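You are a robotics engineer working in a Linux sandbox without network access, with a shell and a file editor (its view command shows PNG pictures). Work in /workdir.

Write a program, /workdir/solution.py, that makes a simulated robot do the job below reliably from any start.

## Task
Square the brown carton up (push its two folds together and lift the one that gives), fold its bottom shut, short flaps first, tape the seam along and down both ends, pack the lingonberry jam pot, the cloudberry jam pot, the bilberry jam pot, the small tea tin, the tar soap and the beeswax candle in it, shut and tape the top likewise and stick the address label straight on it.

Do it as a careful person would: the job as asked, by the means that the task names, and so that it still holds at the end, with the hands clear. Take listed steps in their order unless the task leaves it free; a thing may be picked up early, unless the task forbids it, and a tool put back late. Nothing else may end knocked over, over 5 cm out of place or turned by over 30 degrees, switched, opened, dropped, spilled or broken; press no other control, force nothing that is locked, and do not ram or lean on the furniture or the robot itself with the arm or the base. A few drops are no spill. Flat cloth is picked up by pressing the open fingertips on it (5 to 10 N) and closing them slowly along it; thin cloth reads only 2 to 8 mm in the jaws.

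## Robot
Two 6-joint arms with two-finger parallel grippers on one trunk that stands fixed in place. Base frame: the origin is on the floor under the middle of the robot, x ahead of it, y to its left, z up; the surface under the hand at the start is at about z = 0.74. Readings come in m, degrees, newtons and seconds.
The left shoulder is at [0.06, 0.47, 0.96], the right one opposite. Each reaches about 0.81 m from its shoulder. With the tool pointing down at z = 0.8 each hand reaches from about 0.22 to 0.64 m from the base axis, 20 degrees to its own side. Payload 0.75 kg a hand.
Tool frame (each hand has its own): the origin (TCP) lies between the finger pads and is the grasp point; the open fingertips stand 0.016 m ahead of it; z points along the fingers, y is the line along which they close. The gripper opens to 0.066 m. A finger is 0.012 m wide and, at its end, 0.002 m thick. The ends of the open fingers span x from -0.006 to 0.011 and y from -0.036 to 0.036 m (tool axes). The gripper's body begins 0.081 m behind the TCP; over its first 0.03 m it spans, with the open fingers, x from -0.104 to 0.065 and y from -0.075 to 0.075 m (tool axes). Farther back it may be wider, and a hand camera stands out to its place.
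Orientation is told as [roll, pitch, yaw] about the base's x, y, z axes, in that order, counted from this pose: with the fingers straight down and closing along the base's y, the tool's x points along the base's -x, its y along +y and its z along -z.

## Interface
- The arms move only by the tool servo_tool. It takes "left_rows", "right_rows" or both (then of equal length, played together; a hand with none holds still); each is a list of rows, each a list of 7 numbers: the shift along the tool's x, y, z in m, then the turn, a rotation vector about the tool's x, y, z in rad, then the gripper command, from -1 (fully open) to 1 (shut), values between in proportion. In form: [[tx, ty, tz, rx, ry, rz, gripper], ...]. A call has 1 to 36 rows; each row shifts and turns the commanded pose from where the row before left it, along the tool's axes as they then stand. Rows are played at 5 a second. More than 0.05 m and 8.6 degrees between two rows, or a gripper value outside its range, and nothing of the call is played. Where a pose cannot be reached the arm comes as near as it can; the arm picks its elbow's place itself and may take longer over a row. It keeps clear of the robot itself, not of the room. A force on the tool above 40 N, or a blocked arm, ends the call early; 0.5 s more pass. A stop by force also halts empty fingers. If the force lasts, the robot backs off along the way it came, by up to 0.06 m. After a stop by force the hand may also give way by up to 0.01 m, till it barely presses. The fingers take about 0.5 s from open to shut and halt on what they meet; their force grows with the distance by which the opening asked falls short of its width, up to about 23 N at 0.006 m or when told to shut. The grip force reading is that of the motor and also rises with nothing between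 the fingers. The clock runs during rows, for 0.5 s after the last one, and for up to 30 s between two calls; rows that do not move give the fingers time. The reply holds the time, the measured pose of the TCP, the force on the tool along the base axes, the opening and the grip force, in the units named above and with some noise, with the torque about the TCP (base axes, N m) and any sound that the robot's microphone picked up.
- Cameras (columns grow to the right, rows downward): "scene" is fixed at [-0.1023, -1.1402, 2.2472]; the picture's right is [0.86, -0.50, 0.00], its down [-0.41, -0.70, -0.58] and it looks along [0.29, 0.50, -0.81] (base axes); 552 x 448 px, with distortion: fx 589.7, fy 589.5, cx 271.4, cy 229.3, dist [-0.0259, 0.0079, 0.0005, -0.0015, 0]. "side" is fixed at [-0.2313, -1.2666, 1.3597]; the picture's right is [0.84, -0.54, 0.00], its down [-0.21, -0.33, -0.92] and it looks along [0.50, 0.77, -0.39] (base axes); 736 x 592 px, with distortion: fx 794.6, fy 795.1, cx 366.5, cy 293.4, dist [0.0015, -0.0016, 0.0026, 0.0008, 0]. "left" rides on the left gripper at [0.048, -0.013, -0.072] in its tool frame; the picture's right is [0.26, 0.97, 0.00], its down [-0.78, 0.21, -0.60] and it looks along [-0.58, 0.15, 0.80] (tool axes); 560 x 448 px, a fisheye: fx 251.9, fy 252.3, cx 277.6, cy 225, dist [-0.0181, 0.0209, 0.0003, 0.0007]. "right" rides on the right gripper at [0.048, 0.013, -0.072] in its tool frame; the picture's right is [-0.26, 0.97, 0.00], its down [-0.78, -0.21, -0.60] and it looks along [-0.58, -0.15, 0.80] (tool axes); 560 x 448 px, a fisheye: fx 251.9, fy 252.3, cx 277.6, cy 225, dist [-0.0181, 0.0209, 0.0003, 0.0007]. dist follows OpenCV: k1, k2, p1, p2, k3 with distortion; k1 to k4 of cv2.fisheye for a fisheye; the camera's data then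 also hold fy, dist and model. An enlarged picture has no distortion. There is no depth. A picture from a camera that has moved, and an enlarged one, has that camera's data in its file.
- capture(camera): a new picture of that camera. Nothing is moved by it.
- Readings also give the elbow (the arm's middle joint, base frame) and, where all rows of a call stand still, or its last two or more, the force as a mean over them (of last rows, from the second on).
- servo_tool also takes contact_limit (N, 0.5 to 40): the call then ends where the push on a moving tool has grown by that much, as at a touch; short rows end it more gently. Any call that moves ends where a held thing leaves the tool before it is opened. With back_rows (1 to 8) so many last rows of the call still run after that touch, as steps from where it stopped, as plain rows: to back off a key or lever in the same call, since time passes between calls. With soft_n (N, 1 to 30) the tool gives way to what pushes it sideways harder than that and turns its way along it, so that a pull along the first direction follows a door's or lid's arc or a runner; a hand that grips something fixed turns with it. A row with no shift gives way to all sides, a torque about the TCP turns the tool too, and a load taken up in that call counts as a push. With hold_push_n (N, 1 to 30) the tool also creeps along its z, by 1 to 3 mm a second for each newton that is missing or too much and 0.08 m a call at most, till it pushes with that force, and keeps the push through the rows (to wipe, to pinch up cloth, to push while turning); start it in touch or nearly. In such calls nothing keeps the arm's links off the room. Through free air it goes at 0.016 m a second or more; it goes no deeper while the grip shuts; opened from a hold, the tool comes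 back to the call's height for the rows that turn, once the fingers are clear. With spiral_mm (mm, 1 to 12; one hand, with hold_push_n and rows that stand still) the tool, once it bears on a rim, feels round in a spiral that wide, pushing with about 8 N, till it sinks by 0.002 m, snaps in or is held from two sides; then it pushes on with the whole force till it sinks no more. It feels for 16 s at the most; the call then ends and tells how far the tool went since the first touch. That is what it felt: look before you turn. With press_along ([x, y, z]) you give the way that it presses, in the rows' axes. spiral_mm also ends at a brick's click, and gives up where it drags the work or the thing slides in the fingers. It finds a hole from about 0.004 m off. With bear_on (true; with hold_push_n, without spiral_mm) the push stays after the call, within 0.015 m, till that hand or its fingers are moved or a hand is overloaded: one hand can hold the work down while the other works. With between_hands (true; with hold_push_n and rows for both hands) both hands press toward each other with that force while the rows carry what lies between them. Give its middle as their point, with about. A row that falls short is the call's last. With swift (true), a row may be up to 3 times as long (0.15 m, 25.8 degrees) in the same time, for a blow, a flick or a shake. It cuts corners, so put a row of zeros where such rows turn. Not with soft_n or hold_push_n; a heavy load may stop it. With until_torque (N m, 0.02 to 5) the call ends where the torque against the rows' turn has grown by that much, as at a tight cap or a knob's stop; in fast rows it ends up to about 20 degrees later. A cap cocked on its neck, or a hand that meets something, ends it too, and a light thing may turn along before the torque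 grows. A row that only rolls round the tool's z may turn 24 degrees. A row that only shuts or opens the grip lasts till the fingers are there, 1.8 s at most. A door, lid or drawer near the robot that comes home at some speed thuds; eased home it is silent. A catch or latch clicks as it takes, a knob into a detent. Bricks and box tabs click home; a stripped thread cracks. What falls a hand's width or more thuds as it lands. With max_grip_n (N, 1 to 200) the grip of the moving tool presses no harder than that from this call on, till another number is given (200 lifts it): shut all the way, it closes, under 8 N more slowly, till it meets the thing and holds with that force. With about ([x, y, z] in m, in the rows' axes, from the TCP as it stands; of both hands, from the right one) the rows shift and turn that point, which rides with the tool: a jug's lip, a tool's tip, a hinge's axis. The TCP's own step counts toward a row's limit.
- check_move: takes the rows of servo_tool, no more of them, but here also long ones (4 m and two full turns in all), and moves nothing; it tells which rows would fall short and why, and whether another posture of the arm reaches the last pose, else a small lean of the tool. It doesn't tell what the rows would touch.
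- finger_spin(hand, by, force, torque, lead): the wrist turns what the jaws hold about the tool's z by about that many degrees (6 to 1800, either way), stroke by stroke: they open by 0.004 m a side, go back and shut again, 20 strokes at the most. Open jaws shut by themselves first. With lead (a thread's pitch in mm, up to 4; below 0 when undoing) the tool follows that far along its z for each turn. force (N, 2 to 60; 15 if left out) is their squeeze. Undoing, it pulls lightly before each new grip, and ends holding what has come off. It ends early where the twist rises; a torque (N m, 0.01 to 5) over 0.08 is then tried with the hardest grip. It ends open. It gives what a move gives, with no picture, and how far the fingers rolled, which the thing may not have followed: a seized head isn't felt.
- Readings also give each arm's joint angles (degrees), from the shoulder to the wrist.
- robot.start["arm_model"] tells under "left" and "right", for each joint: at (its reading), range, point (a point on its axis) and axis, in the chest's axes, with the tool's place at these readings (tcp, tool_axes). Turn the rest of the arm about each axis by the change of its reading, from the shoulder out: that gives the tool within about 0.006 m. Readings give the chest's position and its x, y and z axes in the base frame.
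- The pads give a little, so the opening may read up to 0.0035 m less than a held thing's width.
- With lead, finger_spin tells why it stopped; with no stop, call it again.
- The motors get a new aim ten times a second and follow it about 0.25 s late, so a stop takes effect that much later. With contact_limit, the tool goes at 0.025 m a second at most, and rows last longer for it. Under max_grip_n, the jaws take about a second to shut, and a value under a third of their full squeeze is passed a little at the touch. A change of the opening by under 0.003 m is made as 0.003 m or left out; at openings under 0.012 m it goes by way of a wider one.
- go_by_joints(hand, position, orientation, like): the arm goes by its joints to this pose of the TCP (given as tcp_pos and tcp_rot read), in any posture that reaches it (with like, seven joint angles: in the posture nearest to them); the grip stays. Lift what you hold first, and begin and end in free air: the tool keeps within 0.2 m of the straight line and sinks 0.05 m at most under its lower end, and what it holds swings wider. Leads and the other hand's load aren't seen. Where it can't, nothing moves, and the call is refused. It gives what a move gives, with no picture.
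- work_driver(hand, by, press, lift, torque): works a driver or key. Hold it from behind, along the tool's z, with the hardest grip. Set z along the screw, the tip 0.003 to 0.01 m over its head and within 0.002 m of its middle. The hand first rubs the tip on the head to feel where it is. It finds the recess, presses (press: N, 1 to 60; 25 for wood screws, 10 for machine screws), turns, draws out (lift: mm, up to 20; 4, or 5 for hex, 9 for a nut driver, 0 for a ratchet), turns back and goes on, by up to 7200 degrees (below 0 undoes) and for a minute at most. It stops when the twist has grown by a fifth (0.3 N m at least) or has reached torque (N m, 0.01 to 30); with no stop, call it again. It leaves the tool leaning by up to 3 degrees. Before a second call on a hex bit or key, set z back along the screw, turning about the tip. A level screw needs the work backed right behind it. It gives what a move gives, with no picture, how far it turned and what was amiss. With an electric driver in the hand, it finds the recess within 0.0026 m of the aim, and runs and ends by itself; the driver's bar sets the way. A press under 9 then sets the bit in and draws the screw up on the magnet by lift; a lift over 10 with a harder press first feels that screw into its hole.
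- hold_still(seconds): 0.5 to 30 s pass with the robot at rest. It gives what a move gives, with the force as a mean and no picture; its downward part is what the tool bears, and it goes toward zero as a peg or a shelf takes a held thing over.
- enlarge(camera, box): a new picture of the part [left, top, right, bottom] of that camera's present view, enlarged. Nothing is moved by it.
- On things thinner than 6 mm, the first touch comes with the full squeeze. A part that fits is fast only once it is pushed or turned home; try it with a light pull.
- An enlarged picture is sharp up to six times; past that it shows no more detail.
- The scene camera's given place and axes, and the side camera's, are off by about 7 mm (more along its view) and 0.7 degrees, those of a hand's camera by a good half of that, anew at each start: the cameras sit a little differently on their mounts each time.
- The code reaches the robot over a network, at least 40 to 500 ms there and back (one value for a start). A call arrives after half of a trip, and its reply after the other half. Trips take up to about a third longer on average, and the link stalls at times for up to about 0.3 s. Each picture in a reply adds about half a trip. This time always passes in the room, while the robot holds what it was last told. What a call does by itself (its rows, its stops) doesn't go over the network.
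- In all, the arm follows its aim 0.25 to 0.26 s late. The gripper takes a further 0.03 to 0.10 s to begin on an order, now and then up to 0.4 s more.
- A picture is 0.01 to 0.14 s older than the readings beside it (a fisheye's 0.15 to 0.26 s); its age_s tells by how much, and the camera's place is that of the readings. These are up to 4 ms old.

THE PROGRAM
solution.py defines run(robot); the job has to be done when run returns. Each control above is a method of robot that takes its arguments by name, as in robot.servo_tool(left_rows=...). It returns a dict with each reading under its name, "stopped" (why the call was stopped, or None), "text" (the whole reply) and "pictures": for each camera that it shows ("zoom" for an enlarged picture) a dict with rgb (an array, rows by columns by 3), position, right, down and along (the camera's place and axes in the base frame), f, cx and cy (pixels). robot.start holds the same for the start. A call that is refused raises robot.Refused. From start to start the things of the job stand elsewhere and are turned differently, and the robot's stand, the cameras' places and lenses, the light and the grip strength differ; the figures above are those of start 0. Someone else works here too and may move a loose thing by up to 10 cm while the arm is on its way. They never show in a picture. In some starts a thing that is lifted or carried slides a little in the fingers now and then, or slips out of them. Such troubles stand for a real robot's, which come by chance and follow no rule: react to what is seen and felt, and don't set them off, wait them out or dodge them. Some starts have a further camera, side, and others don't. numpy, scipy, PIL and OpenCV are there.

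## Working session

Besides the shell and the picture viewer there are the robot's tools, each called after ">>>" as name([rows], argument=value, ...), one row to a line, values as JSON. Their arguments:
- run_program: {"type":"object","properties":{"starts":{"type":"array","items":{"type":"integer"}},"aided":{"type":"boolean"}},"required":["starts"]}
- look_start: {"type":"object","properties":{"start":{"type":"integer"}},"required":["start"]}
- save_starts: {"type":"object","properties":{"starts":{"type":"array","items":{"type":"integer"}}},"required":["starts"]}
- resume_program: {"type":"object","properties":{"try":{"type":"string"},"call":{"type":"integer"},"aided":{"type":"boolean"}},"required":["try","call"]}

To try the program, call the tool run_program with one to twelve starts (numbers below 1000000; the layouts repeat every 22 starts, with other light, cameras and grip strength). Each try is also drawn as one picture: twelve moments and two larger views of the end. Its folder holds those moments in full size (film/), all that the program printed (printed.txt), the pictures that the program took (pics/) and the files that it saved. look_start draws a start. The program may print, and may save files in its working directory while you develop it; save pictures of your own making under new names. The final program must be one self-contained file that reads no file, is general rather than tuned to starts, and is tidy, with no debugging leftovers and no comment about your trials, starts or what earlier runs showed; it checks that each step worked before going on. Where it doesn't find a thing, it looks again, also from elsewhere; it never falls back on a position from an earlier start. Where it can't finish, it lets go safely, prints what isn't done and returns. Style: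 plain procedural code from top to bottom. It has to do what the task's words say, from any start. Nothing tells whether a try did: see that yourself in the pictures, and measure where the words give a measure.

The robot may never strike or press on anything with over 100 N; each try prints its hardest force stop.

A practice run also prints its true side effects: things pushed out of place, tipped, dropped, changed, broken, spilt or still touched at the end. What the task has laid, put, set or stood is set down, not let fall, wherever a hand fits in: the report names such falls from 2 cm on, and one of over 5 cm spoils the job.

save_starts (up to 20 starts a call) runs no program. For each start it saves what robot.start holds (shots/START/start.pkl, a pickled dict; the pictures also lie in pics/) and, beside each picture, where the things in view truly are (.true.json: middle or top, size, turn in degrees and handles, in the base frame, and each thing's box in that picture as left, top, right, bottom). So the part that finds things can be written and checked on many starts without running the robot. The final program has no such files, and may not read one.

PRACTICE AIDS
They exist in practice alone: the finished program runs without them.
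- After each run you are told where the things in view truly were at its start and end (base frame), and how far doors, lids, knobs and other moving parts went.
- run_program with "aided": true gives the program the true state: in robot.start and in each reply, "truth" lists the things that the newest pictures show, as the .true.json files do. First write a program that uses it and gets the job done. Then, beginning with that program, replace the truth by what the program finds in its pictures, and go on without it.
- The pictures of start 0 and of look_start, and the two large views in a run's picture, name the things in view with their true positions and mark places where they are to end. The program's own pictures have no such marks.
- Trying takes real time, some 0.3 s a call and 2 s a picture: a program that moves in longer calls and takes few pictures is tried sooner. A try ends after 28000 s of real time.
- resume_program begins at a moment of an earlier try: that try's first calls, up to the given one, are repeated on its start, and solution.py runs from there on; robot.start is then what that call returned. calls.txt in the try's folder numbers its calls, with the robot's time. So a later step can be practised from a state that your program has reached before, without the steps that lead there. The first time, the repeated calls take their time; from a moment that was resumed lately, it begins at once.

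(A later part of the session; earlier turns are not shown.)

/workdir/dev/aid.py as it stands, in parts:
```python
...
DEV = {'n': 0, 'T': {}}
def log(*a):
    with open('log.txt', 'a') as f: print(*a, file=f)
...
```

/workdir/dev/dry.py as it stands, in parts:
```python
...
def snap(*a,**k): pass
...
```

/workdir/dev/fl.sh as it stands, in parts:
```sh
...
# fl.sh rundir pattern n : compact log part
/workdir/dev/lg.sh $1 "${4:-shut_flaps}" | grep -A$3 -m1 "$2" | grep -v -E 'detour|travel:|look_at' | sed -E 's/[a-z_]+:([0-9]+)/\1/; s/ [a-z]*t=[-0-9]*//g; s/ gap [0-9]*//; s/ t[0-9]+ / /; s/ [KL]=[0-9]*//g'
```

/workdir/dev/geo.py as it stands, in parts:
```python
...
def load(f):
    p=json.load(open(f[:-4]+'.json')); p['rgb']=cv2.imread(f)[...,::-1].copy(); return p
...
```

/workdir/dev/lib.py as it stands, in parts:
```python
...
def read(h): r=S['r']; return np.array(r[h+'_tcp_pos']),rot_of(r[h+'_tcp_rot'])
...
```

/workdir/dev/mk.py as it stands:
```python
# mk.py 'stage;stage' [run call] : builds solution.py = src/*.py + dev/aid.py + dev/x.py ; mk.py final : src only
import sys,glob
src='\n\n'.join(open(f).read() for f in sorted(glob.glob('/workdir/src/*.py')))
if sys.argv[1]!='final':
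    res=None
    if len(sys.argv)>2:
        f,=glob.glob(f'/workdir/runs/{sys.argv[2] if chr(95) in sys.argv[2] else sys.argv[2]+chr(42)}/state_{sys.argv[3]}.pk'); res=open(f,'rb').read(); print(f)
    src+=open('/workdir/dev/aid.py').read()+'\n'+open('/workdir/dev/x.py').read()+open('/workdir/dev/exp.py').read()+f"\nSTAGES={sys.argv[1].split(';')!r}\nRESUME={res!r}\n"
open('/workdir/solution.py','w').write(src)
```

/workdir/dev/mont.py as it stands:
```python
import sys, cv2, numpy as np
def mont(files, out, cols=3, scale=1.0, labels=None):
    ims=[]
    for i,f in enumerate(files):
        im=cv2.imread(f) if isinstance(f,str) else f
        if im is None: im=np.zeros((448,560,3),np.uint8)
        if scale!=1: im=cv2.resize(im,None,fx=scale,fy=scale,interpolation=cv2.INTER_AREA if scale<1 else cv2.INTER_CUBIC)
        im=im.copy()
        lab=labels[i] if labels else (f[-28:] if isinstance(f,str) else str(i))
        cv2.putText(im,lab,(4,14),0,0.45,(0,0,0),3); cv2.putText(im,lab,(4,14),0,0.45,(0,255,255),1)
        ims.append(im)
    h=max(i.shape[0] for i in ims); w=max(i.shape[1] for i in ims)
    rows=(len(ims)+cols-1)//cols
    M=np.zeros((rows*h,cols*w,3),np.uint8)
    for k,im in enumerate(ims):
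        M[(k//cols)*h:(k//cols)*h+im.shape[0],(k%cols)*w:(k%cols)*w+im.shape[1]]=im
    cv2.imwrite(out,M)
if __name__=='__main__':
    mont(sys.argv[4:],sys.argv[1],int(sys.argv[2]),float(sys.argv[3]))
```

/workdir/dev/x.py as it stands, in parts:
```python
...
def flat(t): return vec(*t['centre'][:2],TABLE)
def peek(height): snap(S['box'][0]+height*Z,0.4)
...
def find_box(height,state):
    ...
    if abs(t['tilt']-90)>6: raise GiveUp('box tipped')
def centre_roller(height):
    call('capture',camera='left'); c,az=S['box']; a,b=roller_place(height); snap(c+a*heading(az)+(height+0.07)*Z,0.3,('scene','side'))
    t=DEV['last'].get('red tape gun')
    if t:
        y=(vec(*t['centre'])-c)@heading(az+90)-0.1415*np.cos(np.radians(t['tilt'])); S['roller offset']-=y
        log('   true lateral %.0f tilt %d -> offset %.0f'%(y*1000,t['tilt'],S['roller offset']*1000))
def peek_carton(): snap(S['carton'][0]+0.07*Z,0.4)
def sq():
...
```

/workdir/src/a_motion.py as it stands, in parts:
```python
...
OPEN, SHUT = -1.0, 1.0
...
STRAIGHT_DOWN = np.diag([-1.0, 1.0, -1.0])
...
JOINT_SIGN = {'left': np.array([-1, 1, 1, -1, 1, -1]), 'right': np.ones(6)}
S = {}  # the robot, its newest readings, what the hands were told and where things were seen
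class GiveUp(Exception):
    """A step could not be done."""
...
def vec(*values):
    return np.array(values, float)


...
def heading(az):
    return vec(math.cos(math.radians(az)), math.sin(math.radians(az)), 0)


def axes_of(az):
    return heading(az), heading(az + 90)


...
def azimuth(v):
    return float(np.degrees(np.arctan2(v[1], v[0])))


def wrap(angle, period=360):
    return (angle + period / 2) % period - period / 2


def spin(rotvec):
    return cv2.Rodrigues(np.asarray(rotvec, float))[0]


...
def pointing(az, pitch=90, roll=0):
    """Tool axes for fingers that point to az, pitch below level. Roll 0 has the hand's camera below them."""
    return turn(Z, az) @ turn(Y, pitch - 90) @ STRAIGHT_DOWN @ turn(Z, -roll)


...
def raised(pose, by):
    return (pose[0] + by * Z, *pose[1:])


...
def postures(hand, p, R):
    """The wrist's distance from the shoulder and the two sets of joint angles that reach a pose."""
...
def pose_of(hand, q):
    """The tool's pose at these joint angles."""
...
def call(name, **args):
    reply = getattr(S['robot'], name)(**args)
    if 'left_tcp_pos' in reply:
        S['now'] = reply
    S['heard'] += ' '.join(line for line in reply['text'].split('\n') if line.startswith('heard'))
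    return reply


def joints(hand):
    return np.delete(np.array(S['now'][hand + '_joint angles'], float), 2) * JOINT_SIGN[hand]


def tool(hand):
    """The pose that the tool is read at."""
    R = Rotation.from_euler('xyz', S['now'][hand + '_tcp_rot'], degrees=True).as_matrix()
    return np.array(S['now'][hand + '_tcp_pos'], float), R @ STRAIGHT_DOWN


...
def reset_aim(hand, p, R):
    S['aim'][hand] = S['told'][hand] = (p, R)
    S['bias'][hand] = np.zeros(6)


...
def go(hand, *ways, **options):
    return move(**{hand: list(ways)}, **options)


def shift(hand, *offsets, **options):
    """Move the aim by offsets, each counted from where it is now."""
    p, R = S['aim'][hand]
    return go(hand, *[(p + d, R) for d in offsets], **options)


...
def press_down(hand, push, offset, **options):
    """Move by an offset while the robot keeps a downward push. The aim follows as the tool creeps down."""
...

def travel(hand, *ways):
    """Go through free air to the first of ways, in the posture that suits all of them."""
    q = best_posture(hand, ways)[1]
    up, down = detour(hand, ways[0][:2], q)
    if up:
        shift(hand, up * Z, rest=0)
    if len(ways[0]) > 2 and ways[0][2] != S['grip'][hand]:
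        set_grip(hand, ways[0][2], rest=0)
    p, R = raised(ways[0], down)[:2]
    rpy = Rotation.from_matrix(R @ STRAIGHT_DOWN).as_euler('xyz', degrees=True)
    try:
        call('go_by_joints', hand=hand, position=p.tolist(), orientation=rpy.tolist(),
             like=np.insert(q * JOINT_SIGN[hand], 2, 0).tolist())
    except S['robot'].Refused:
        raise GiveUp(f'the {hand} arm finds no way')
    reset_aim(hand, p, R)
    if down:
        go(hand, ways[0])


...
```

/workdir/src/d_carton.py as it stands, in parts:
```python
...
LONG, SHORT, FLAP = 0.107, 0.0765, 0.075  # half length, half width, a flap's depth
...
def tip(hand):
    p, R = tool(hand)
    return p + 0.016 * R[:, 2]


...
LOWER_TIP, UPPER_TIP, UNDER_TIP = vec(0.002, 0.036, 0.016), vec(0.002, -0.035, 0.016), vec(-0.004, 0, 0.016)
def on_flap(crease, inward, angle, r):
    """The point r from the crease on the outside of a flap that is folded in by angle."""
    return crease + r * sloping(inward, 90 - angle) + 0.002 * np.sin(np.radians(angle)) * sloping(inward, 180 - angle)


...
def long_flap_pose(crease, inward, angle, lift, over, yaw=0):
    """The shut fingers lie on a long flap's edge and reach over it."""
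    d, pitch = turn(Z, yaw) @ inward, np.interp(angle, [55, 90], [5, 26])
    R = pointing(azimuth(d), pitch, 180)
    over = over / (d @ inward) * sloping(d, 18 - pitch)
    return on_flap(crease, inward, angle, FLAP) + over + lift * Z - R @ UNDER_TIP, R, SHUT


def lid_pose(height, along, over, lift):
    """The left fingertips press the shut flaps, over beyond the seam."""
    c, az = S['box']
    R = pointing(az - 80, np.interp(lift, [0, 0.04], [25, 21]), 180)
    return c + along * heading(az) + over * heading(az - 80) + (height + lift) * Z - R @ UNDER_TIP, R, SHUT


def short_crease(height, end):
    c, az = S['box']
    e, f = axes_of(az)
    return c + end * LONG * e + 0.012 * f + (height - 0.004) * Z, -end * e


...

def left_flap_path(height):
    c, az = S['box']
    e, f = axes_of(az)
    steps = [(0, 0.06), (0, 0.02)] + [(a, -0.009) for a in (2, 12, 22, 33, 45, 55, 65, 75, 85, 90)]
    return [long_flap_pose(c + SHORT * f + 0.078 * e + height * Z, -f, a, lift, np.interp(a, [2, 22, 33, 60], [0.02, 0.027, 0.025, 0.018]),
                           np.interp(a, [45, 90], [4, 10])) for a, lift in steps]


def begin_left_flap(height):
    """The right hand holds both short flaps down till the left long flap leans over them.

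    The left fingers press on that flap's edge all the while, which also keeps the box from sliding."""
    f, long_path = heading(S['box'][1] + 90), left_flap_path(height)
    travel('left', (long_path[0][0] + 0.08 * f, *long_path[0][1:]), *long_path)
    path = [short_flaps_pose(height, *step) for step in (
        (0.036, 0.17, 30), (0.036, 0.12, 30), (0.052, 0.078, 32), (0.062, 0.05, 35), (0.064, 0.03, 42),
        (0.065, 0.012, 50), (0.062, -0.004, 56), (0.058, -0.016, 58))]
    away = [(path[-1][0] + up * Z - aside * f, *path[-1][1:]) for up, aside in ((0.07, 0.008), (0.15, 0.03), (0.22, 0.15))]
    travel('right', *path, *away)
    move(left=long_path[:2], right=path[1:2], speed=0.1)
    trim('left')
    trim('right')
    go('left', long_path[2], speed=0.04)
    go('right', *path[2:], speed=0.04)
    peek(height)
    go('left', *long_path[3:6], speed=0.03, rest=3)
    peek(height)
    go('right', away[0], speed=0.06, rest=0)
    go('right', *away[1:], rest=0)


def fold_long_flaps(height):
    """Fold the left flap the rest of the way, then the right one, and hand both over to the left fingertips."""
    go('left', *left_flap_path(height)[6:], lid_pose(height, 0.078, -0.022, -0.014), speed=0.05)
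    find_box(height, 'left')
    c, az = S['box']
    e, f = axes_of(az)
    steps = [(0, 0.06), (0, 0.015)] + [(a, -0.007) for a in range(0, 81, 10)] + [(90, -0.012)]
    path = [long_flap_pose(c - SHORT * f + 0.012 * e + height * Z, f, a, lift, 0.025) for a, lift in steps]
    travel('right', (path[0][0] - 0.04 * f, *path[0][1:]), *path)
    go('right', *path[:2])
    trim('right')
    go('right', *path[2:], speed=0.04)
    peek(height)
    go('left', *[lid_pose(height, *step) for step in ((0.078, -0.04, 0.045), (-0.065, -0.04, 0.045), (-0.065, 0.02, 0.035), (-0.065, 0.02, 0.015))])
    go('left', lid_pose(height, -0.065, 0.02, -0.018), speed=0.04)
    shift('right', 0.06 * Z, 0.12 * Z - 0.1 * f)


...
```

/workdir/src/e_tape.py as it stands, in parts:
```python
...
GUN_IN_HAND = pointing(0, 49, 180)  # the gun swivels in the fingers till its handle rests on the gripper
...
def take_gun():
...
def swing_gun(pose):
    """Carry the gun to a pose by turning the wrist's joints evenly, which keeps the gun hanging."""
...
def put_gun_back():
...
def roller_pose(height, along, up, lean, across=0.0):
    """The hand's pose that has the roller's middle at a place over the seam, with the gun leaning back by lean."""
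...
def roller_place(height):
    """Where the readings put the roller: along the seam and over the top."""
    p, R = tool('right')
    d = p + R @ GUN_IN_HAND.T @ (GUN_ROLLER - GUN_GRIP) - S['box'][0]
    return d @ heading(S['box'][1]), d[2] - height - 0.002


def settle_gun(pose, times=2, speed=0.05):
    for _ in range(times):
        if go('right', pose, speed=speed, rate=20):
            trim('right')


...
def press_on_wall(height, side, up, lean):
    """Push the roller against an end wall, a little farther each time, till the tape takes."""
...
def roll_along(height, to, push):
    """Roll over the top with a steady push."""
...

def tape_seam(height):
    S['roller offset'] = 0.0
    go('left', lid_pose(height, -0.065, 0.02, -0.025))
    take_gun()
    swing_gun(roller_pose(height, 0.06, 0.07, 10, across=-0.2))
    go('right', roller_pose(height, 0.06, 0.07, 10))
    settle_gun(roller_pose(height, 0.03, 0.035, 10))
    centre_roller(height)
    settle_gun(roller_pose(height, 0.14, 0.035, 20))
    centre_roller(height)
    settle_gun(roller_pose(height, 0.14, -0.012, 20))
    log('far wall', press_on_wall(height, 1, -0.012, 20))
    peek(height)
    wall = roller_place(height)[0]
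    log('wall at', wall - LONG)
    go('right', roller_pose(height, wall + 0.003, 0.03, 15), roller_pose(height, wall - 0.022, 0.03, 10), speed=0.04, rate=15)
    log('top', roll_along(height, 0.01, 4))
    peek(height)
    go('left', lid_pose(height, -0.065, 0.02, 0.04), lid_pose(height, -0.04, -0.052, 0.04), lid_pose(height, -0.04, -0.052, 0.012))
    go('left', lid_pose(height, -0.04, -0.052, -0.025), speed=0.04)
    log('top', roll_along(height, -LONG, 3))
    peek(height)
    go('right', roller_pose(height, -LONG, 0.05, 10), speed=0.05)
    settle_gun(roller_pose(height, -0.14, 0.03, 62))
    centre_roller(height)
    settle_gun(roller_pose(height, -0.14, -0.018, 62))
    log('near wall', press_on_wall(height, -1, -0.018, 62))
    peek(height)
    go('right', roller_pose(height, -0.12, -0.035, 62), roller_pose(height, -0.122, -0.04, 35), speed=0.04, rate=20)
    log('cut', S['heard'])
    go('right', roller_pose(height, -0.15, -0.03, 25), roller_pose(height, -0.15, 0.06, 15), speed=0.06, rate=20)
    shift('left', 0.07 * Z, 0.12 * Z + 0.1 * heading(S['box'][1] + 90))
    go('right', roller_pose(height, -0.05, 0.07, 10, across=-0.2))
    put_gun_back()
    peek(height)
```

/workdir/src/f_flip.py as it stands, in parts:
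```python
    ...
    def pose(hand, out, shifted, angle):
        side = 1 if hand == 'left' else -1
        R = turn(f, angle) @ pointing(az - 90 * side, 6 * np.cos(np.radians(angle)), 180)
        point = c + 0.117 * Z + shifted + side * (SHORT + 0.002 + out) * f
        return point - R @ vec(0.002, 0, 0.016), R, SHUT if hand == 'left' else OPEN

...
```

View /workdir/v/m.png

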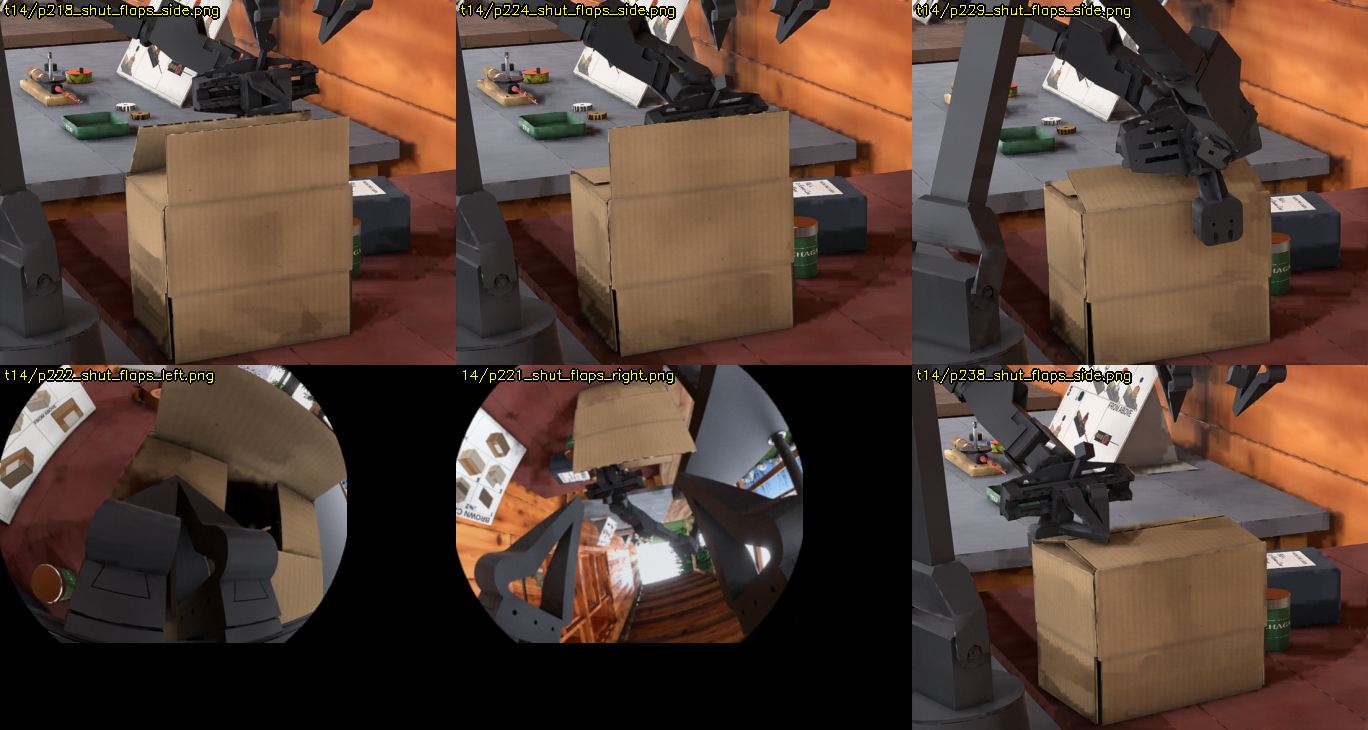

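```bash
cd /workdir && python3 dev/mont.py v/m.png 3 0.9 runs/080_start14/p253_tape_seam_left.png runs/080_start14/p254_tape_seam_scene.png runs/080_start14/p258_tape_seam_left.png runs/080_start14/p259_tape_seam_scene.png runs/080_start14/p283_tape_seam_left.png runs/080_start14/p284_tape_seam_scene.png; sed -n '76,140p' runs/080_start14/log.txt | sed -E 's/ +/ /g; s/\[ /[/g; s/ \]/]/g; s/([ [-])0\./\1./g; s/ gap [0-9]*//; s/[a-z_]+:([0-9]+)/\1/' | cut -c1-150
```

```text
[250] t457 1032 r p [.436 -.059 1.175] e [0 0 -15] [-2 2 0] b [1 0 2] F [-14 -10 -13] j [35 24 46 39 80 -64]
[251] t459 995 r p [.413 -.061 1.138] e [7 2 -16] [-2 2 0] b [1 0 2] F [15 10 4] j [36 17 66 40 70 -70]
[252] t461 995 r p [.408 -.062 1.146] e [2 1 -9] [-1 1 0] b [-5 -1 16] F [14 10 2] j [36 15 66 40 70 -70]
 @255 bb=83 K=91 fb=83 lb=89 rb=89 R=89 [.371, -.007, .864] -171.0 90
 true lateral 28 tilt 96 -> offset -28
[256] t465 995 r p [.477 -.083 1.154] e [-7 -3 3] [1 0 0] b [-7 -2 23] F [-13 -8 -11] j [30 21 58 42 68 -81]
[257] t466 995 r p [.483 -.08 1.153] e [-1 0 2] [1 0 0] b [-1 0 20] F [-15 -8 -13] j [30 22 57 42 68 -81]
 @260 bb=83 K=91 fb=83 lb=89 rb=89 rt=-1 R=89 None None None
 true lateral 1 tilt 96 -> offset -29
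[261] t470 995 r p [.487 -.079 1.095] e [3 2 -9] [0 0 0] b [0 0 18] F [13 7 0] j [30 22 67 44 62 -89]
[262] t472 995 r p [.486 -.08 1.095] e [2 1 -8] [-1 1 0] b [-3 -2 26] F [11 7 -5] j [30 22 67 44 62 -88]
[263] t474 1010 r p [.466 -.086 1.108] e [1 -2 4] [0 0 0] b [-4 -3 33] F [13 8 0] j [31 17 73 44 60 -88]
[264] t475 1010 r p [.462 -.087 1.105] e [1 -2 1] [0 0 0] b [-5 -2 30] F [16 10 0] j [31 16 74 45 59 -89]
[265] t476 1010 r p [.457 -.088 1.105] e [2 -2 1] [0 0 0] b [-5 -1 30] F [17 9 -1] j [31 15 76 45 59 -90]
[266] t478 1010 r p [.455 -.089 1.107] e [4 -2 3] [0 -1 0] b [-5 0 29] F [14 8 -2] j [32 14 77 44 58 -90]
[267] t479 1010 r p [.452 -.09 1.104] e [7 -3 1] [0 -1 1] b [-5 2 27] F [17 9 -2] j [32 14 78 45 58 -91]
[268] t480 1010 r p [.45 -.091 1.105] e [10 -3 1] [0 -1 0] b [-5 4 26] F [18 9 0] j [32 13 79 45 58 -91]
[269] !! ['heard: rip']
[269] t481 1010 r p [.445 -.089 1.104] e [10 -1 1] [0 -1 0] b [-6 7 26] F [18 9 -1] j [32 13 79 45 57 -91]
far wall True
 @270 bb=84 K=91 fb=84 lb=89 rb=89 R=89 [.364, -.007, .864] -169.0 90
wall at -.0033621252887324204
[271] t485 1042 r p [.457 -.079 1.158] e [-5 6 9] [1 1 0] b [-6 7 26] F [-15 -8 -13] j [31 23 53 43 77 -70]
[272] !! ['heard: rip']
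[272] t488 217 r p [.46 -.076 1.141] e [-1 9 -8] [1 2 0] b [-6 7 26] F [6 4 1] j [31 23 57 44 74 -73]
 down (np.float64(0.07647744601206254), np.float64(0.021750879766925524)) heard: rip
[273] !! ['heard: rip, rip']
[273] t491 217 r p [.396 -.087 1.141] e [1 7 0] [1 1 0] b [-6 7 26] F [11 6 5] j [34 9 77 44 67 -76]
 end (np.float64(0.014464593715105802), np.float64(0.021949112482564315))
top 3
 @274 bb=88 K=91 fb=86 lb=90 rb=90 R=89 [.36, -.005, .863] -169.0 90
[275] t494 1045 l p [.329 -.024 .959] e [8 0 25] [-3 0 2] b [-1 0 4] F [1 -1 4] j [-57 18 112 -146 22 -28]
[276] t496 1046 l p [.331 -.026 .921] e [10 -1 24] [-2 0 2] b [-1 0 4] F [-3 4 5] j [-57 23 112 -150 25 -23]
[277] t499 217 r p [.395 -.087 1.141] e [-1 7 0] [1 1 -1] b [-6 7 26] F [9 6 6] j [34 9 78 44 66 -76]
 down (np.float64(0.013601543857442461), np.float64(0.021831361360136248)) 
[278] !! ['heard: rip, rip, rip']
[278] t504 217 r p [.275 -.103 1.142] e [-1 8 0] [1 0 0] b [-6 7 26] F [9 5 5] j [45 -11 101 41 57 -70]
 end (np.float64(-.10505701128958415), np.float64(0.022095138067580955))
top 3
 @279 bb=88 K=91 fb=86 lb=90 rb=90 R=89 [.36, -.003, .863] -168.0 90
[280] t506 1049 r p [.271 -.104 1.159] e [-4 7 -10] [0 1 0] b [-6 7 26] F [-4 -4 -10] j [45 -11 97 38 60 -66]
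[281] t511 995 r p [.078 -.131 1.071] e [-5 7 3] [2 2 -1] b [-6 7 26] F [2 1 1] j [114 -27 142 -88 50 42]
[282] t512 995 r p [.079 -.136 1.066] e [-4 3 -2] [0 0 0] b [-2 1 23] F [-4 8 -4] j [114 -28 143 -88 50 40]
 @285 bb=88 K=91 fb=86 lb=90 rb=90 R=89 [.36, -.003, .863] -168.0 90
 true lateral -12 tilt 91 -> offset -17
[286] t516 995 r p [.081 -.128 1.023] e [0 -2 3] [0 0 0] b [1 -1 25] F [-2 -1 1] j [112 -21 147 -98 49 55]
[287] t518 995 r p [.081 -.127 1.02] e [0 -1 -1] [0 0 0] b [1 1 23] F [0 -1 0] j [112 -20 147 -98 49 56]
[288] t520 1010 r p [.098 -.122 1.019] e [-2 1 -2] [0 0 0] b [1 1 23] F [-4 5 -2] j [107 -20 148 -102 45 57]
[289] t521 1010 r p [.104 -.122 1.018] e [-1 1 -2] [0 0 0] b [1 0 24] F [-5 9 -6] j [105 -21 148 -103 43 57]
[290] t522 1010 r p [.108 -.122 1.019] e [-2 0 -1] [0 0 0] b [1 0 26] F [-5 9 -6] j [104 -21 148 -104 43 57]
[291] t524 1010 r p [.114 -.122 1.019] e [-1 0 -1] [0 0 0] b [1 0 26] F [-5 5 -5] j [102 -21 148 -105 41 57]
[292] t525 1010 r p [.119 -.12 1.021] e [-1 0 0] [0 0 0] b [1 0 27] F [-5 8 -5] j [101 -21 148 -107 40 59]
[293] t526 1010 r p [.123 -.12 1.02] e [-2 0 0] [0 0 0] b [1 0 27] F [-3 9 -4] j [99 -21 148 -109 38 59]
[294] t527 1010 r p [.129 -.12 1.02] e [-1 -1 0] [0 0 0] b [1 0 27] F [-3 5 -3] j [98 -21 148 -110 38 60]
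[295] t529 1010 r p [.134 -.12 1.02] e [-1 -1 0] [0 0 0] b [1 0 27] F [-4 4 -4] j [96 -21 148 -112 37 60]
[296] t530 1010 r p [.138 -.119 1.02] e [-1 -1 0] [0 0 0] b [1 0 27] F [-4 1 -2] j [95 -22 148 -113 35 61]
[297] t531 1010 r p [.143 -.119 1.02] e [-2 -2 0] [0 0 0] b [1 1 27] F [-3 -3 -2] j [93 -22 148 -115 34 62]
near wall False
 @298 bb=88 fb=86 ft=8 rb=90 rt=-1 R=89 [.413, .002, .863] -163.0 90
[299] t537 1055 r p [.171 -.115 1.053] e [-2 -2 -6] [-2 0 0] b [1 2 27] F [-2 -5 -9] j [74 -26 134 -10 17 -32]
cut 
[300] !! ['heard: snap']
[300] t540 1057 r p [.212 -.107 1.174] e [-1 1 -4] [-1 -1 0] b [1 2 27] F [-5 -6 -11] j [57 -20 102 26 55 -55]
[301] t543 1058 l p [.315 .074 1.03] e [8 -1 13] [-2 0 2] b [-1 0 4] F [6 -9 -1] j [-49 -4 125 -106 21 -65]
[302] t545 1059 r p [.358 -.288 1.188] e [1 2 -1] [-1 0 0] b [1 2 27] F [-8 0 -12] j [6 -11 91 49 91 -91]
```

View /workdir/v/m.png

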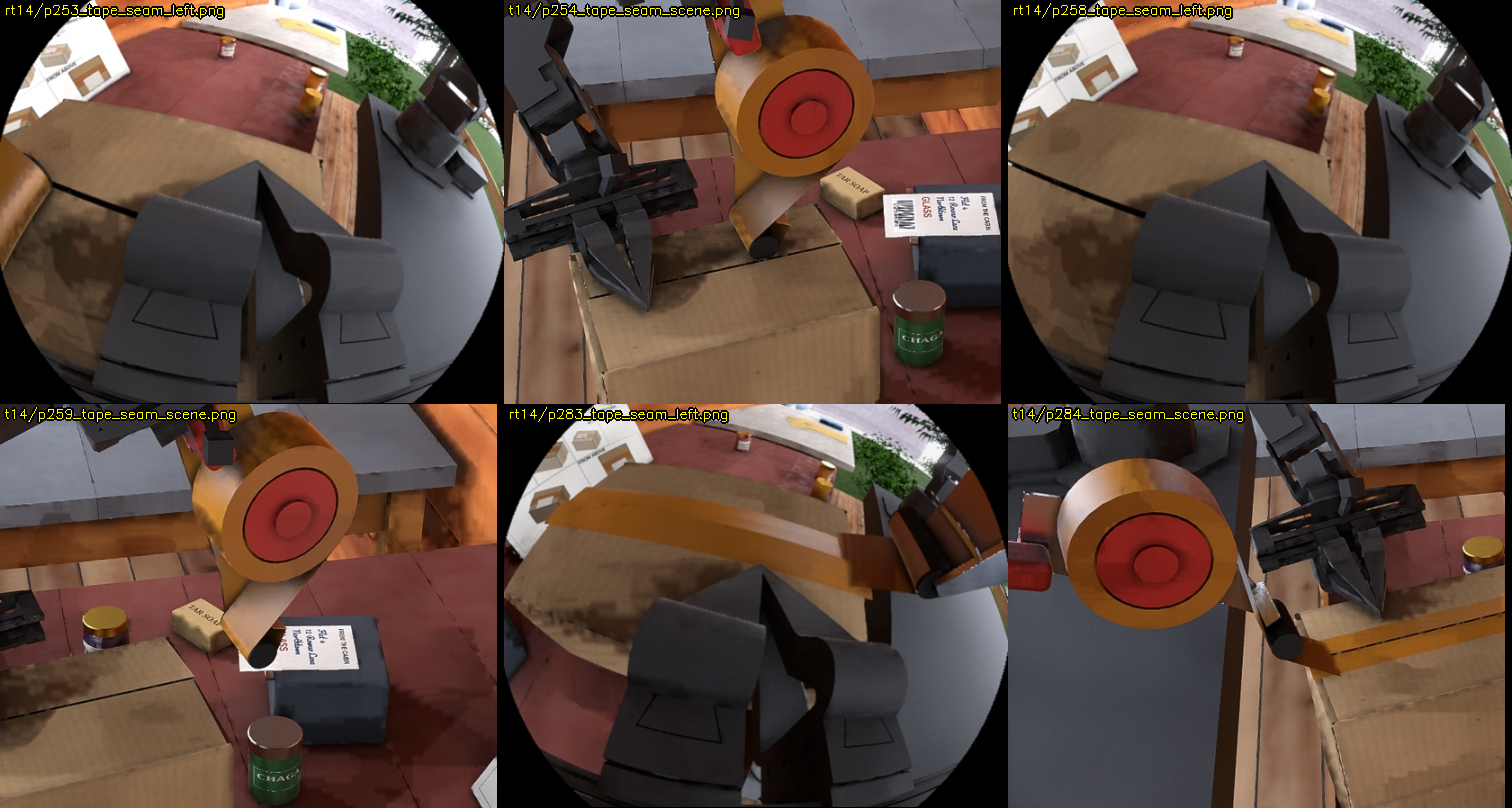

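```bash
cd /workdir && python3 -c "
import json
for f in ['p254_tape_seam_scene','p259_tape_seam_scene','p284_tape_seam_scene']:
    d=json.load(open('runs/080_start14/'+f+'.json'))
    for t in d['truth']:
        if 'gun' in t['name'] or 'tape' in t['name'] or t['name']=='brown carton': print(t)
print([t['name'] for t in d['truth']])
d=json.load(open('runs/080_start14/p221_shut_flaps_right.json'))
for t in d['truth']:
    if 'label' in t['name'] or 'flap' in t['name']: print(t)
"; tail -8 runs/080_start14/log.txt | cut -c1-250
```

```text
{'name': 'brown carton', 'centre': [0.371, -0.007, 0.864], 'size': [0.21, 0.096, 0.004], 'yaw': -171.0, 'tilt': 90, 'foot_top_z': [0.816, 0.912]}
{'name': 'red tape gun', 'centre': [0.438, -0.059, 1.083], 'size': [0.307, 0.125, 0.058], 'yaw': 38.0, 'tilt': 96, 'foot_top_z': [0.918, 1.248], 'handles': [[0.405, -0.075, 1.171]]}
{'name': 'brown carton', 'centre': [0.371, -0.007, 0.864], 'size': [0.21, 0.096, 0.004], 'yaw': -171.0, 'tilt': 90, 'foot_top_z': [0.816, 0.912]}
{'name': 'red tape gun', 'centre': [0.524, -0.074, 1.097], 'size': [0.307, 0.125, 0.058], 'yaw': 28.0, 'tilt': 96, 'foot_top_z': [0.929, 1.265], 'handles': [[0.475, -0.095, 1.176]]}
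{'name': 'brown carton', 'centre': [0.36, -0.003, 0.863], 'size': [0.21, 0.096, 0.004], 'yaw': -168.0, 'tilt': 90, 'foot_top_z': [0.815, 0.911]}
{'name': 'red tape gun', 'centre': [0.147, -0.127, 1.055], 'size': [0.307, 0.125, 0.058], 'yaw': 16.0, 'tilt': 91, 'foot_top_z': [0.935, 1.175], 'handles': [[0.058, -0.153, 1.077]]}
['brown carton', 'lingonberry jam pot', 'brown carton inside', 'cloudberry jam pot', 'bilberry jam pot', 'small tea tin', 'tar soap', 'beeswax candle', 'address label', 'brown carton front bottom flap', 'brown carton right bottom flap', 'red tape gun', 'brown carton back bottom flap', 'brown carton right wall', 'brown carton left bottom flap', 'brown carton back wall']
{'name': 'address label', 'centre': [0.616, 0.113, 0.815], 'size': [0.076, 0.114, 0.0], 'yaw': -100.0, 'tilt': 0, 'foot_top_z': [0.814, 0.816]}
{'name': 'brown carton left bottom flap', 'centre': [0.448, -0.089, 0.906], 'handles': [[0.417, -0.112, 0.907]], 'moves': 'turns', 'axis': [-0.05, -1.0, 0.03], 'pivot': [0.486, -0.091, 0.906], 'now': 90.0, 'shut_open': [90.0, 0.0]}
{'name': 'brown carton front bottom flap', 'centre': [0.382, -0.052, 0.909], 'handles': [[0.416, -0.082, 0.909]], 'moves': 'turns', 'axis': [1.0, 0.0, 0.0], 'pivot': [0.382, -0.013, 0.908], 'now': 90.3, 'shut_open': [90.0, 0.0]}
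{'name': 'brown carton back bottom flap', 'centre': [0.375, -0.167, 0.95], 'handles': [[0.341, -0.167, 0.98]], 'moves': 'turns', 'axis': [-1.0, 0.0, 0.0], 'pivot': [0.375, -0.167, 0.912], 'now': -1.4, 'shut_open': [90.0, 0.0]}
{'name': 'brown carton right bottom flap', 'centre': [0.31, -0.092, 0.906], 'handles': [[0.341, -0.069, 0.906]], 'moves': 'turns', 'axis': [0.05, 1.0, -0.03], 'pivot': [0.272, -0.09, 0.906], 'now': 90.0, 'shut_open': [90.0, 0.0]}
{'name': 'brown carton left top flap', 'centre': [0.486, -0.094, 0.78], 'handles': [[0.486, -0.095, 0.75]], 'moves': 'turns', 'axis': [0.05, 1.0, -0.03], 'pivot': [0.486, -0.093, 0.818], 'now': 0.1, 'shut_open': [90.0, 0.0]}
  @317 bb=87 K=91 fb=86 lb=90 L=89 rb=90 R=89 [0.413, 0.002, 0.863] -163.0 90
   box taped [ 0.434 -0.072  0.74 ] 17.0
   flaps {'far': 89.5, 'near': 89.6, 'left': 86.1, 'right': 87.4}
   detour left (0, 0.06)
[318] t581 travel:257 l p [0.358 0.079 1.099] e [-1  1 -8] [1 1 0] b [0 0 0] F [-5  6 -3] gap 0 j [-44   6  82 -25  63  44]
[319] go_by_joints REFUSED it found no way there; nothing moved
GAVE UP the left arm finds no way
==== end 319 t581 22:18:10
```

```bash
cd /workdir && python3 - <<'EOF'
import re
p='src/a_motion.py'; s=open(p).read()
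old=s[s.index("    p, R = raised(ways[0], down)[:2]\n"):s.index("    if down:\n        go(hand, ways[0])")]
new='''    goal = raised(ways[0], down)[:2]
    if not swing_to(hand, goal, q):
        start, options = joints(hand), postures(hand, *goal)[1]
        end = options[np.abs(options - q).sum(axis=1).argmin()]
        for part in (start + s * (end - start) for s in (1 / 3, 2 / 3, 1)):
            part[4] = math.copysign(max(abs(part[4]), 8), part[4])
            if not swing_to(hand, pose_of(hand, part), part):
                raise GiveUp(f'the {hand} arm finds no way')
'''
s=s.replace(old,new)
s=s.replace('''def travel(hand, *ways):''','''def swing_to(hand, pose, q):
    """Go by the joints to a pose, in the posture nearest to q. Tells whether there was a way."""
    rpy = Rotation.from_matrix(pose[1] @ STRAIGHT_DOWN).as_euler('xyz', degrees=True)
    try:
        call('go_by_joints', hand=hand, position=pose[0].tolist(), orientation=rpy.tolist(),
             like=np.insert(q * JOINT_SIGN[hand], 2, 0).tolist())
    except S['robot'].Refused:
        return False
    reset_aim(hand, *pose)
    return True


def travel(hand, *ways):''')
open(p,'w').write(s)

p='src/d_carton.py'; s=open(p).read()
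old=s[s.index("def left_flap_path(height):"):s.index("def begin_left_flap")]
new='''def left_flap_path(height):
    """The left fingers fold their long flap by its edge and let it spring back; their tips then press it flat."""
    c, az = S['box']
    e, f = axes_of(az)
    crease, R = c + SHORT * f + 0.078 * e + height * Z, pointing(az - 80, 32, 180)
    steps = [(0, 0.06), (0, 0.02)] + [(a, -0.009) for a in (2, 12, 22, 33, 45, 55, 65, 75, 83)] + [(65, 0), (48, 0.008), (45, 0.03)]
    path = [long_flap_pose(crease, -f, a, lift, np.interp(a, [2, 22, 33], [0.02, 0.027, 0.025]), np.interp(a, [45, 90], [4, 10]))
            for a, lift in steps]
    steps = (42, 0.05), (42, 0.005), (50, -0.003), (60, -0.005), (70, -0.007), (80, -0.009), (90, -0.014)
    return path + [(on_flap(crease - 0.006 * e, -f, a, 0.048) + lift * Z - R @ UNDER_TIP, R, SHUT) for a, lift in steps]


'''
s=s.replace(old,new)
old=s[s.index("    go('left', *left_flap_path(height)[6:], lid_pose"):s.index("    find_box(height, 'left')\n    c, az = S['box']")]
new='''    path = left_flap_path(height)
    go('left', *path[6:11], speed=0.05)
    go('left', *path[11:16], speed=0.08, rest=0)
    go('left', *path[16:], speed=0.05)
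'''
s=s.replace(old,new)
s=s.replace("[(a, -0.007) for a in range(0, 81, 10)] + [(90, -0.012)]","[(a, -0.007) for a in range(0, 81, 10)] + [(88, -0.002)]")
s=s.replace("""    go('right', *path[2:], speed=0.04)
    peek(height)
    go('left', *[lid_pose(height, *step) for step in ((0.078, -0.04, 0.045),""","""    go('right', *path[2:], speed=0.04)
    press_down('right', 7, 0 * Z, rest=6)
    peek(height)
    go('left', *[lid_pose(height, *step) for step in ((0.072, -0.035, 0.045),""")
s=s.replace("""    go('left', lid_pose(height, -0.065, 0.02, -0.018), speed=0.04)
    shift('right', 0.06""","""    hold_lid(height, -0.065, 0.02)
    shift('right', 0.06""")
s=s.replace('''def short_crease(height, end):''','''def hold_lid(height, along, over):
    go('left', lid_pose(height, along, over, -0.008), speed=0.05, rest=0)
    press_down('left', 16, 0 * Z, rest=7, bear_on=True)


def short_crease(height, end):''')
open(p,'w').write(s)

p='src/e_tape.py'; s=open(p).read()
old=s[s.index("def tape_seam(height):"):]
new='''def tape_seam(height):
    S['roller offset'] = 0.0
    take_gun()
    swing_gun(roller_pose(height, 0.06, 0.08, 10, across=-0.2))
    go('right', roller_pose(height, 0.03, 0.08, 10))
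    settle_gun(roller_pose(height, 0.02, 0.05, 10))
    peek_roller(height)
    settle_gun(roller_pose(height, 0.0, 0.04, 10, across=-0.045), times=1)
    peek_roller(height)
    press_down('right', 2, 0 * Z, rest=14)
    peek_roller(height)
    height += roller_place(height)[1]
    log('touch', roller_place(height), height - S['crease'])
    centre_roller(height, -0.045)
    go('right', roller_pose(height, 0.0, 0.03, 10, across=-0.045), speed=0.05, rest=0)
    settle_gun(roller_pose(height, 0.145, 0.03, 20))
    settle_gun(roller_pose(height, 0.145, -0.016, 20))
    peek_roller(height)
    log('far wall', press_on_wall(height, 1, -0.016, 20))
    peek_roller(height)
    wall = roller_place(height)[0]
    log('wall at', wall - LONG)
    go('right', roller_pose(height, wall + 0.003, 0.02, 15), roller_pose(height, wall - 0.022, 0.02, 10), speed=0.04, rate=15)
    log('top', roll_along(height, 0.01, 4))
    peek_roller(height)
    go('left', *[lid_pose(S['crease'], *step) for step in ((-0.065, 0.02, 0.04), (-0.04, -0.052, 0.04), (-0.04, -0.052, 0.012))])
    hold_lid(S['crease'], -0.04, -0.052)
    log('top', roll_along(height, -LONG, 3))
    peek_roller(height)
    go('left', *[lid_pose(S['crease'], *step) for step in ((-0.04, -0.052, 0.03), (-0.025, 0.005, 0.03), (-0.025, 0.005, 0.012))])
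    hold_lid(S['crease'], -0.025, 0.005)
    go('right', roller_pose(height, -LONG, 0.04, 10), speed=0.05)
    settle_gun(roller_pose(height, -0.14, 0.02, 62))
    peek_roller(height)
    centre_roller(height, 0)
    settle_gun(roller_pose(height, -0.14, -0.018, 62))
    peek_roller(height)
    log('near wall', press_on_wall(height, -1, -0.018, 62))
    peek_roller(height)
    wall = roller_place(height)[0]
    go('right', roller_pose(height, wall - 0.012, -0.035, 62), roller_pose(height, wall - 0.014, -0.04, 35), speed=0.04, rate=20)
    log('cut', S['heard'])
    go('right', roller_pose(height, wall - 0.04, -0.03, 25), roller_pose(height, wall - 0.04, 0.06, 15), speed=0.06, rate=20)
    shift('left', 0.07 * Z, 0.12 * Z + 0.1 * heading(S['box'][1] + 90))
    go('right', roller_pose(height, -0.05, 0.07, 10, across=-0.2))
    put_gun_back()
    peek(height)
'''
s=s.replace(old,new)
open(p,'w').write(s)

p='dev/x.py'; s=open(p).read()
old=s[s.index("def centre_roller(height):"):s.index("def peek_carton")]
new='''def true_gun(t):
    from scipy.optimize import least_squares
    c=vec(*t['centre']); h=vec(*t['handles'][0]); R0=tool('right')[1]@GUN_IN_HAND.T
    def res(v):
        R=spin(v)@R0
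        return np.r_[(c+R@vec(-0.094,-0.0175,0)-h)/0.0007,(np.degrees(np.arccos(R[2,2]))-t['tilt'])/0.4,wrap(azimuth(R[:,0])-t['yaw'])/1.0,v/0.3]
    return c,spin(least_squares(res,np.zeros(3)).x)@R0
def true_roller():
    t=DEV['last'].get('red tape gun'); T=DEV['T']
    if not t: return None
    g,R=true_gun(t); b=T['brown carton']; az=wrap(b['yaw'],180); c=(flat(b)+flat(T['back wall']))/2; e,f=axes_of(az); d=g+R@vec(0.1415,-0.0505,0)-c
    return vec(d@e,d@f,d[2]-S['crease']-0.014),np.degrees(np.arctan2(R[:,0]@e,-R[2,0])),t['tilt'],wrap(azimuth(R[:,2])+90-az),c,az
def peek_roller(height):
    call('capture',camera='left'); c,az=S['box']; a,b=roller_place(S['crease']); snap(c+a*heading(az)+(height+0.05)*Z,0.36,('scene',))
    if 'red tape gun' not in DEV['last']: snap(c+a*heading(az)+(height+0.05)*Z,0.36)
    r=true_roller()
    if r: log('   ROLLER true',(r[0]*1000).round(),'lean %.0f tilt %d yaw %.0f'%r[1:4],'read %.0f %.0f'%(a*1000,b*1000),'box',r[4].round(3),r[5])
def centre_roller(height,across):
    r=true_roller()
    if r: S['roller offset']-=r[0][1]-across; log('   offset %.0f'%(S['roller offset']*1000))
'''
s=s.replace(old,new)
open(p,'w').write(s)
EOF
sed -n 1,200p dev/dry.py | head -90
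```

```text
# dry run of solution.py with an ideal robot (no physics): catches code errors and joint limits
import sys,os,numpy as np,tempfile,pickle,time
sys.path.insert(0,'/workdir/dev'); import geo
src=open('/workdir/solution.py').read(); os.chdir(tempfile.mkdtemp())
for start in sys.argv[1:] or ['11']:
    G={}; exec(src,G); S=G['S']; out=[]; near={}
    class Robot:
        class Refused(Exception): pass
        def __init__(s):
            s.start=pickle.load(open(f'/workdir/shots/{start}/start.pkl','rb')); T=geo.truth(start)
            if 'brown carton' not in T:
                t=T['brown carton inside']; T['brown carton']=dict(name='brown carton',yaw=t['yaw'],centre=np.array(t['top'])+0.042*G['heading'](t['yaw']+90))
            g=__import__('json').load(open('/workdir/dev/guns.json'))[str(int(start)%22)]; T['red tape gun']=dict(name='red tape gun',centre=[*g[:2],0.77],yaw=g[2])
            s.start['truth']=list(T.values()); s.poses=[]
        def reply(s): return dict(S['now'],text='t:',stopped=None,pictures={},truth=None)
        def put(s,r,h,p,R,q):
            r[h+'_tcp_pos']=p; r[h+'_tcp_rot']=G['Rotation'].from_matrix(R@G['STRAIGHT_DOWN']).as_euler('xyz',degrees=True); r[h+'_joint angles']=np.insert(q*G['JOINT_SIGN'][h],2,0)
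        def servo_tool(s,left_rows=None,right_rows=None,**k):
            r=s.reply()
            for h,rows in (('left',left_rows),('right',right_rows)):
                if rows:
                    p,R=G['tool'](h); q=G['joints'](h)
                    for w in rows:
                        assert np.linalg.norm(w[:3])<=0.0501 and np.degrees(np.linalg.norm(w[3:6]))<=8.61 and abs(w[6])<=1
                        p=p+R@w[:3]; R=R@G['spin'](w[3:6]); q=min((q+G['wrap'](o-q) for o in G['postures'](h,p,R)[1]),key=lambda o:np.abs(o-q).sum())
                        if 'goods' in S and S['goods']:
                            names=[n for n in S['goods'] if n!=G['DEV'].get('good')]
                            for n,b in [(n,[G['good_block'](n)]) for n in names]+[('fix',G['fixtures']()[2:])]+([] if G['DEV']['stage']=='tape_seam' else [('gun',G['fixtures']()[:2])]):
                                d=G['room_for']((p,R,1.0 if w[6]>0 else -1.0),b)
                                if d<(0.008 if G['DEV'].get('good') else 0.02 if n in('fix','gun') else 0.03):
                                    key=(n[:5],h[0],[f.name for f in __import__('traceback').extract_stack() if f.name not in('go','shift','set_grip','move','call','servo_tool','feel','touch_down','lift_off')][-1]); near[key]=min(near.get(key,1),d)
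                    s.put(r,h,p,R,q); r['t']=r['t']+0.2*len(rows)/(2 if left_rows and right_rows else 1); r[h+'_finger_gap']=0.047 if w[6]>0 else 0.066
            r['t']+=0.8
            return r
        def go_by_joints(s,hand,position,orientation,like):
            r=s.reply(); r[hand+'_tcp_pos']=position; r[hand+'_tcp_rot']=orientation; r[hand+'_joint angles']=like; r['t']+=2.5; return r
        def __getattr__(s,n): return lambda **k: s.reply()
    exec('''
def snap(*a,**k): pass
def find_good(h,n): pass
def find_gun(): pass
def find_carton(): pass
def find_tube():
    O,az=S['carton']; look_at('right',O+0.08*Z,az+140,45,0.28); S['wall angle']=87
def find_box(height,state):
    c,az=S['box']; P=c+(height-0.01)*Z
    if state in('open','taped'): look_at('left',P,az-90,52,0.26)
    if state!='packing': look_at('right',P,az+90,52,0.26)
    if state in('open','taped'): S['flaps']=dict(far=0,near=0,left=0,right=0)
    if state=='far': S['flaps']['far' if S['flaps']['far']==0 else 'near']=55
    if state=='left': S['flaps']['left']=35
    if state=='held': S['flaps']=dict(far=90,near=90,left=90,right=90)
_pu=pick_up
def pick_up(h,n,p): DEV['good']=n; return _pu(h,n,p)
_pc=place_carton
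def place_carton(): DEV['good']=None; _pc()
_sf=shut_flaps
def shut_flaps(h): DEV['good']=None; _sf(h)
_bp=best_push
def best_push():
    r=_bp(); log('PUSH',r and (r[1][0][:2].round(2),round(r[1][1]))); return r
def centre_roller(h): pass
_po=pop_open
def pop_open(h): _po(h); return True
_sg=shift_good
def shift_good(n,*a):
    b=S['goods'][n][0]; _sg(n,*a); log('MOVE',n[:5],b[:2].round(2),S['goods'][n][0][:2].round(2))
''',G)
    if os.path.exists('/workdir/dev/dryx.py'): exec(open('/workdir/dev/dryx.py').read(),G)
    G['log']=lambda *a: out.append(' '.join(map(str,a)))
    t0=time.time(); G['run'](Robot())
    keep=[l.strip() for l in out if os.environ.get('V') or any(w in l for w in('LOW','GAVE','Trace','MOVE','PUSH','==== end'))]
    keep+=['NEAR %s %s %s %.0f'%(*k,1000*d) for k,d in near.items() if os.environ.get('V') or d<(-0.008 if k[0]=='gun' else 0.003 if k[2] in('pick_up','shift_good','back_off','pack_good','lift_good') else 0.012)]
    if not os.environ.get('V'):
        low={}
        for l in keep:
            if 'LOW' in l: w=l.replace('(travel)','').split(); k=w[3][0]+' '+w[4].split(':')[0]; low[k]=min(low.get(k,0),int(w[2]))
        keep=['M%d P%d'%(sum('MOVE' in l for l in keep),sum('PUSH' in l for l in keep))]+[l for l in keep if not any(w in l for w in('LOW','MOVE','PUSH'))]+['E %s %d'%kv for kv in low.items() if kv[1]<-1]
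    print(start,'cpu %.0f'%(time.time()-t0),('\n' if os.environ.get('V') else ' | ').join(keep))
    if os.environ.get('P'):
        import cv2
        im=np.full((330,640,3),255,np.uint8); px=lambda p:(int(230-p[1]*400),int(330-(p[0]-0.1)*400))
        g=np.array([(x,y,0.75) for x in np.arange(0.1,0.9,0.0025) for y in np.arange(-1.0,0.55,0.0025)])
        for p in S['table']: cv2.circle(im,px(p),1,(200,200,200),-1)
        for blocks,col in ((G['work_area']() if 'box' not in S else [],(220,255,220)),(G['fixtures'](),(120,120,120)),(G['obstacles']()[-1:],(60,140,200))):
            if len(blocks):
                for p in g[G['clearance'](g,blocks)<0]: im[px(p)[::-1][0]%330,px(p)[0]%640]=col
        for n,(c,a) in S['goods'].items(): cv2.circle(im,px(c),10,(0,0,255),1); cv2.putText(im,n[:2],(px(c)[0]-8,px(c)[1]+4),0,0.4,(0,0,0))
        cv2.putText(im,start,(5,15),0,0.5,(0,0,0)); cv2.imwrite(f'/workdir/v/d{start}.png',im)
```

```bash
cd /workdir && sed -i "s/height += roller_place(height)\[1\]/height += roller_place(height)[1] - 0.012/; s/wall + 0.003, 0.02, 15), roller_pose(height, wall - 0.022, 0.02, 10)/wall + 0.003, 0.03, 15), roller_pose(height, wall - 0.022, 0.03, 10)/; s/roller_pose(height, -0.14, 0.02, 62)/roller_pose(height, -0.14, 0.03, 62)/; s/roller_pose(height, 0.0, 0.03, 10, across=-0.045), speed=0.05, rest=0/roller_pose(height, 0.0, 0.04, 10, across=-0.045), speed=0.05, rest=0/; s/roller_pose(height, 0.145, 0.03, 20)/roller_pose(height, 0.145, 0.04, 20)/; s/roller_pose(height, 0.0, 0.04, 10, across=-0.045), times=1/roller_pose(height, 0.0, 0.045, 10, across=-0.045), times=1/" src/e_tape.py && sed -i "s/^def centre_roller(h): pass/def centre_roller(h,a): pass\ndef peek_roller(h): pass/" dev/dry.py && python3 dev/mk.py "$(cat dev/ALL)" && python3 dev/dry.py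 14 11 | cut -c1-600; python3 dev/mk.py "shut_flaps(HIGH);tape_seam(HIGH);flip;rebox('packing place');pack;rebox;shut_flaps(LOW);tape_seam(LOW)" 079_start14 179
```

```text
14 cpu 3 M7 P1 | GAVE WAY True 0.007 | ==== end 551 t1097 22:30:36
11 cpu 4 M8 P1 | GAVE WAY True 0.007 | ==== end 559 t1097 22:30:40 | NEAR small l turn_over 6 | E r fold_over -6
/workdir/runs/079_start14/state_179.pk
```

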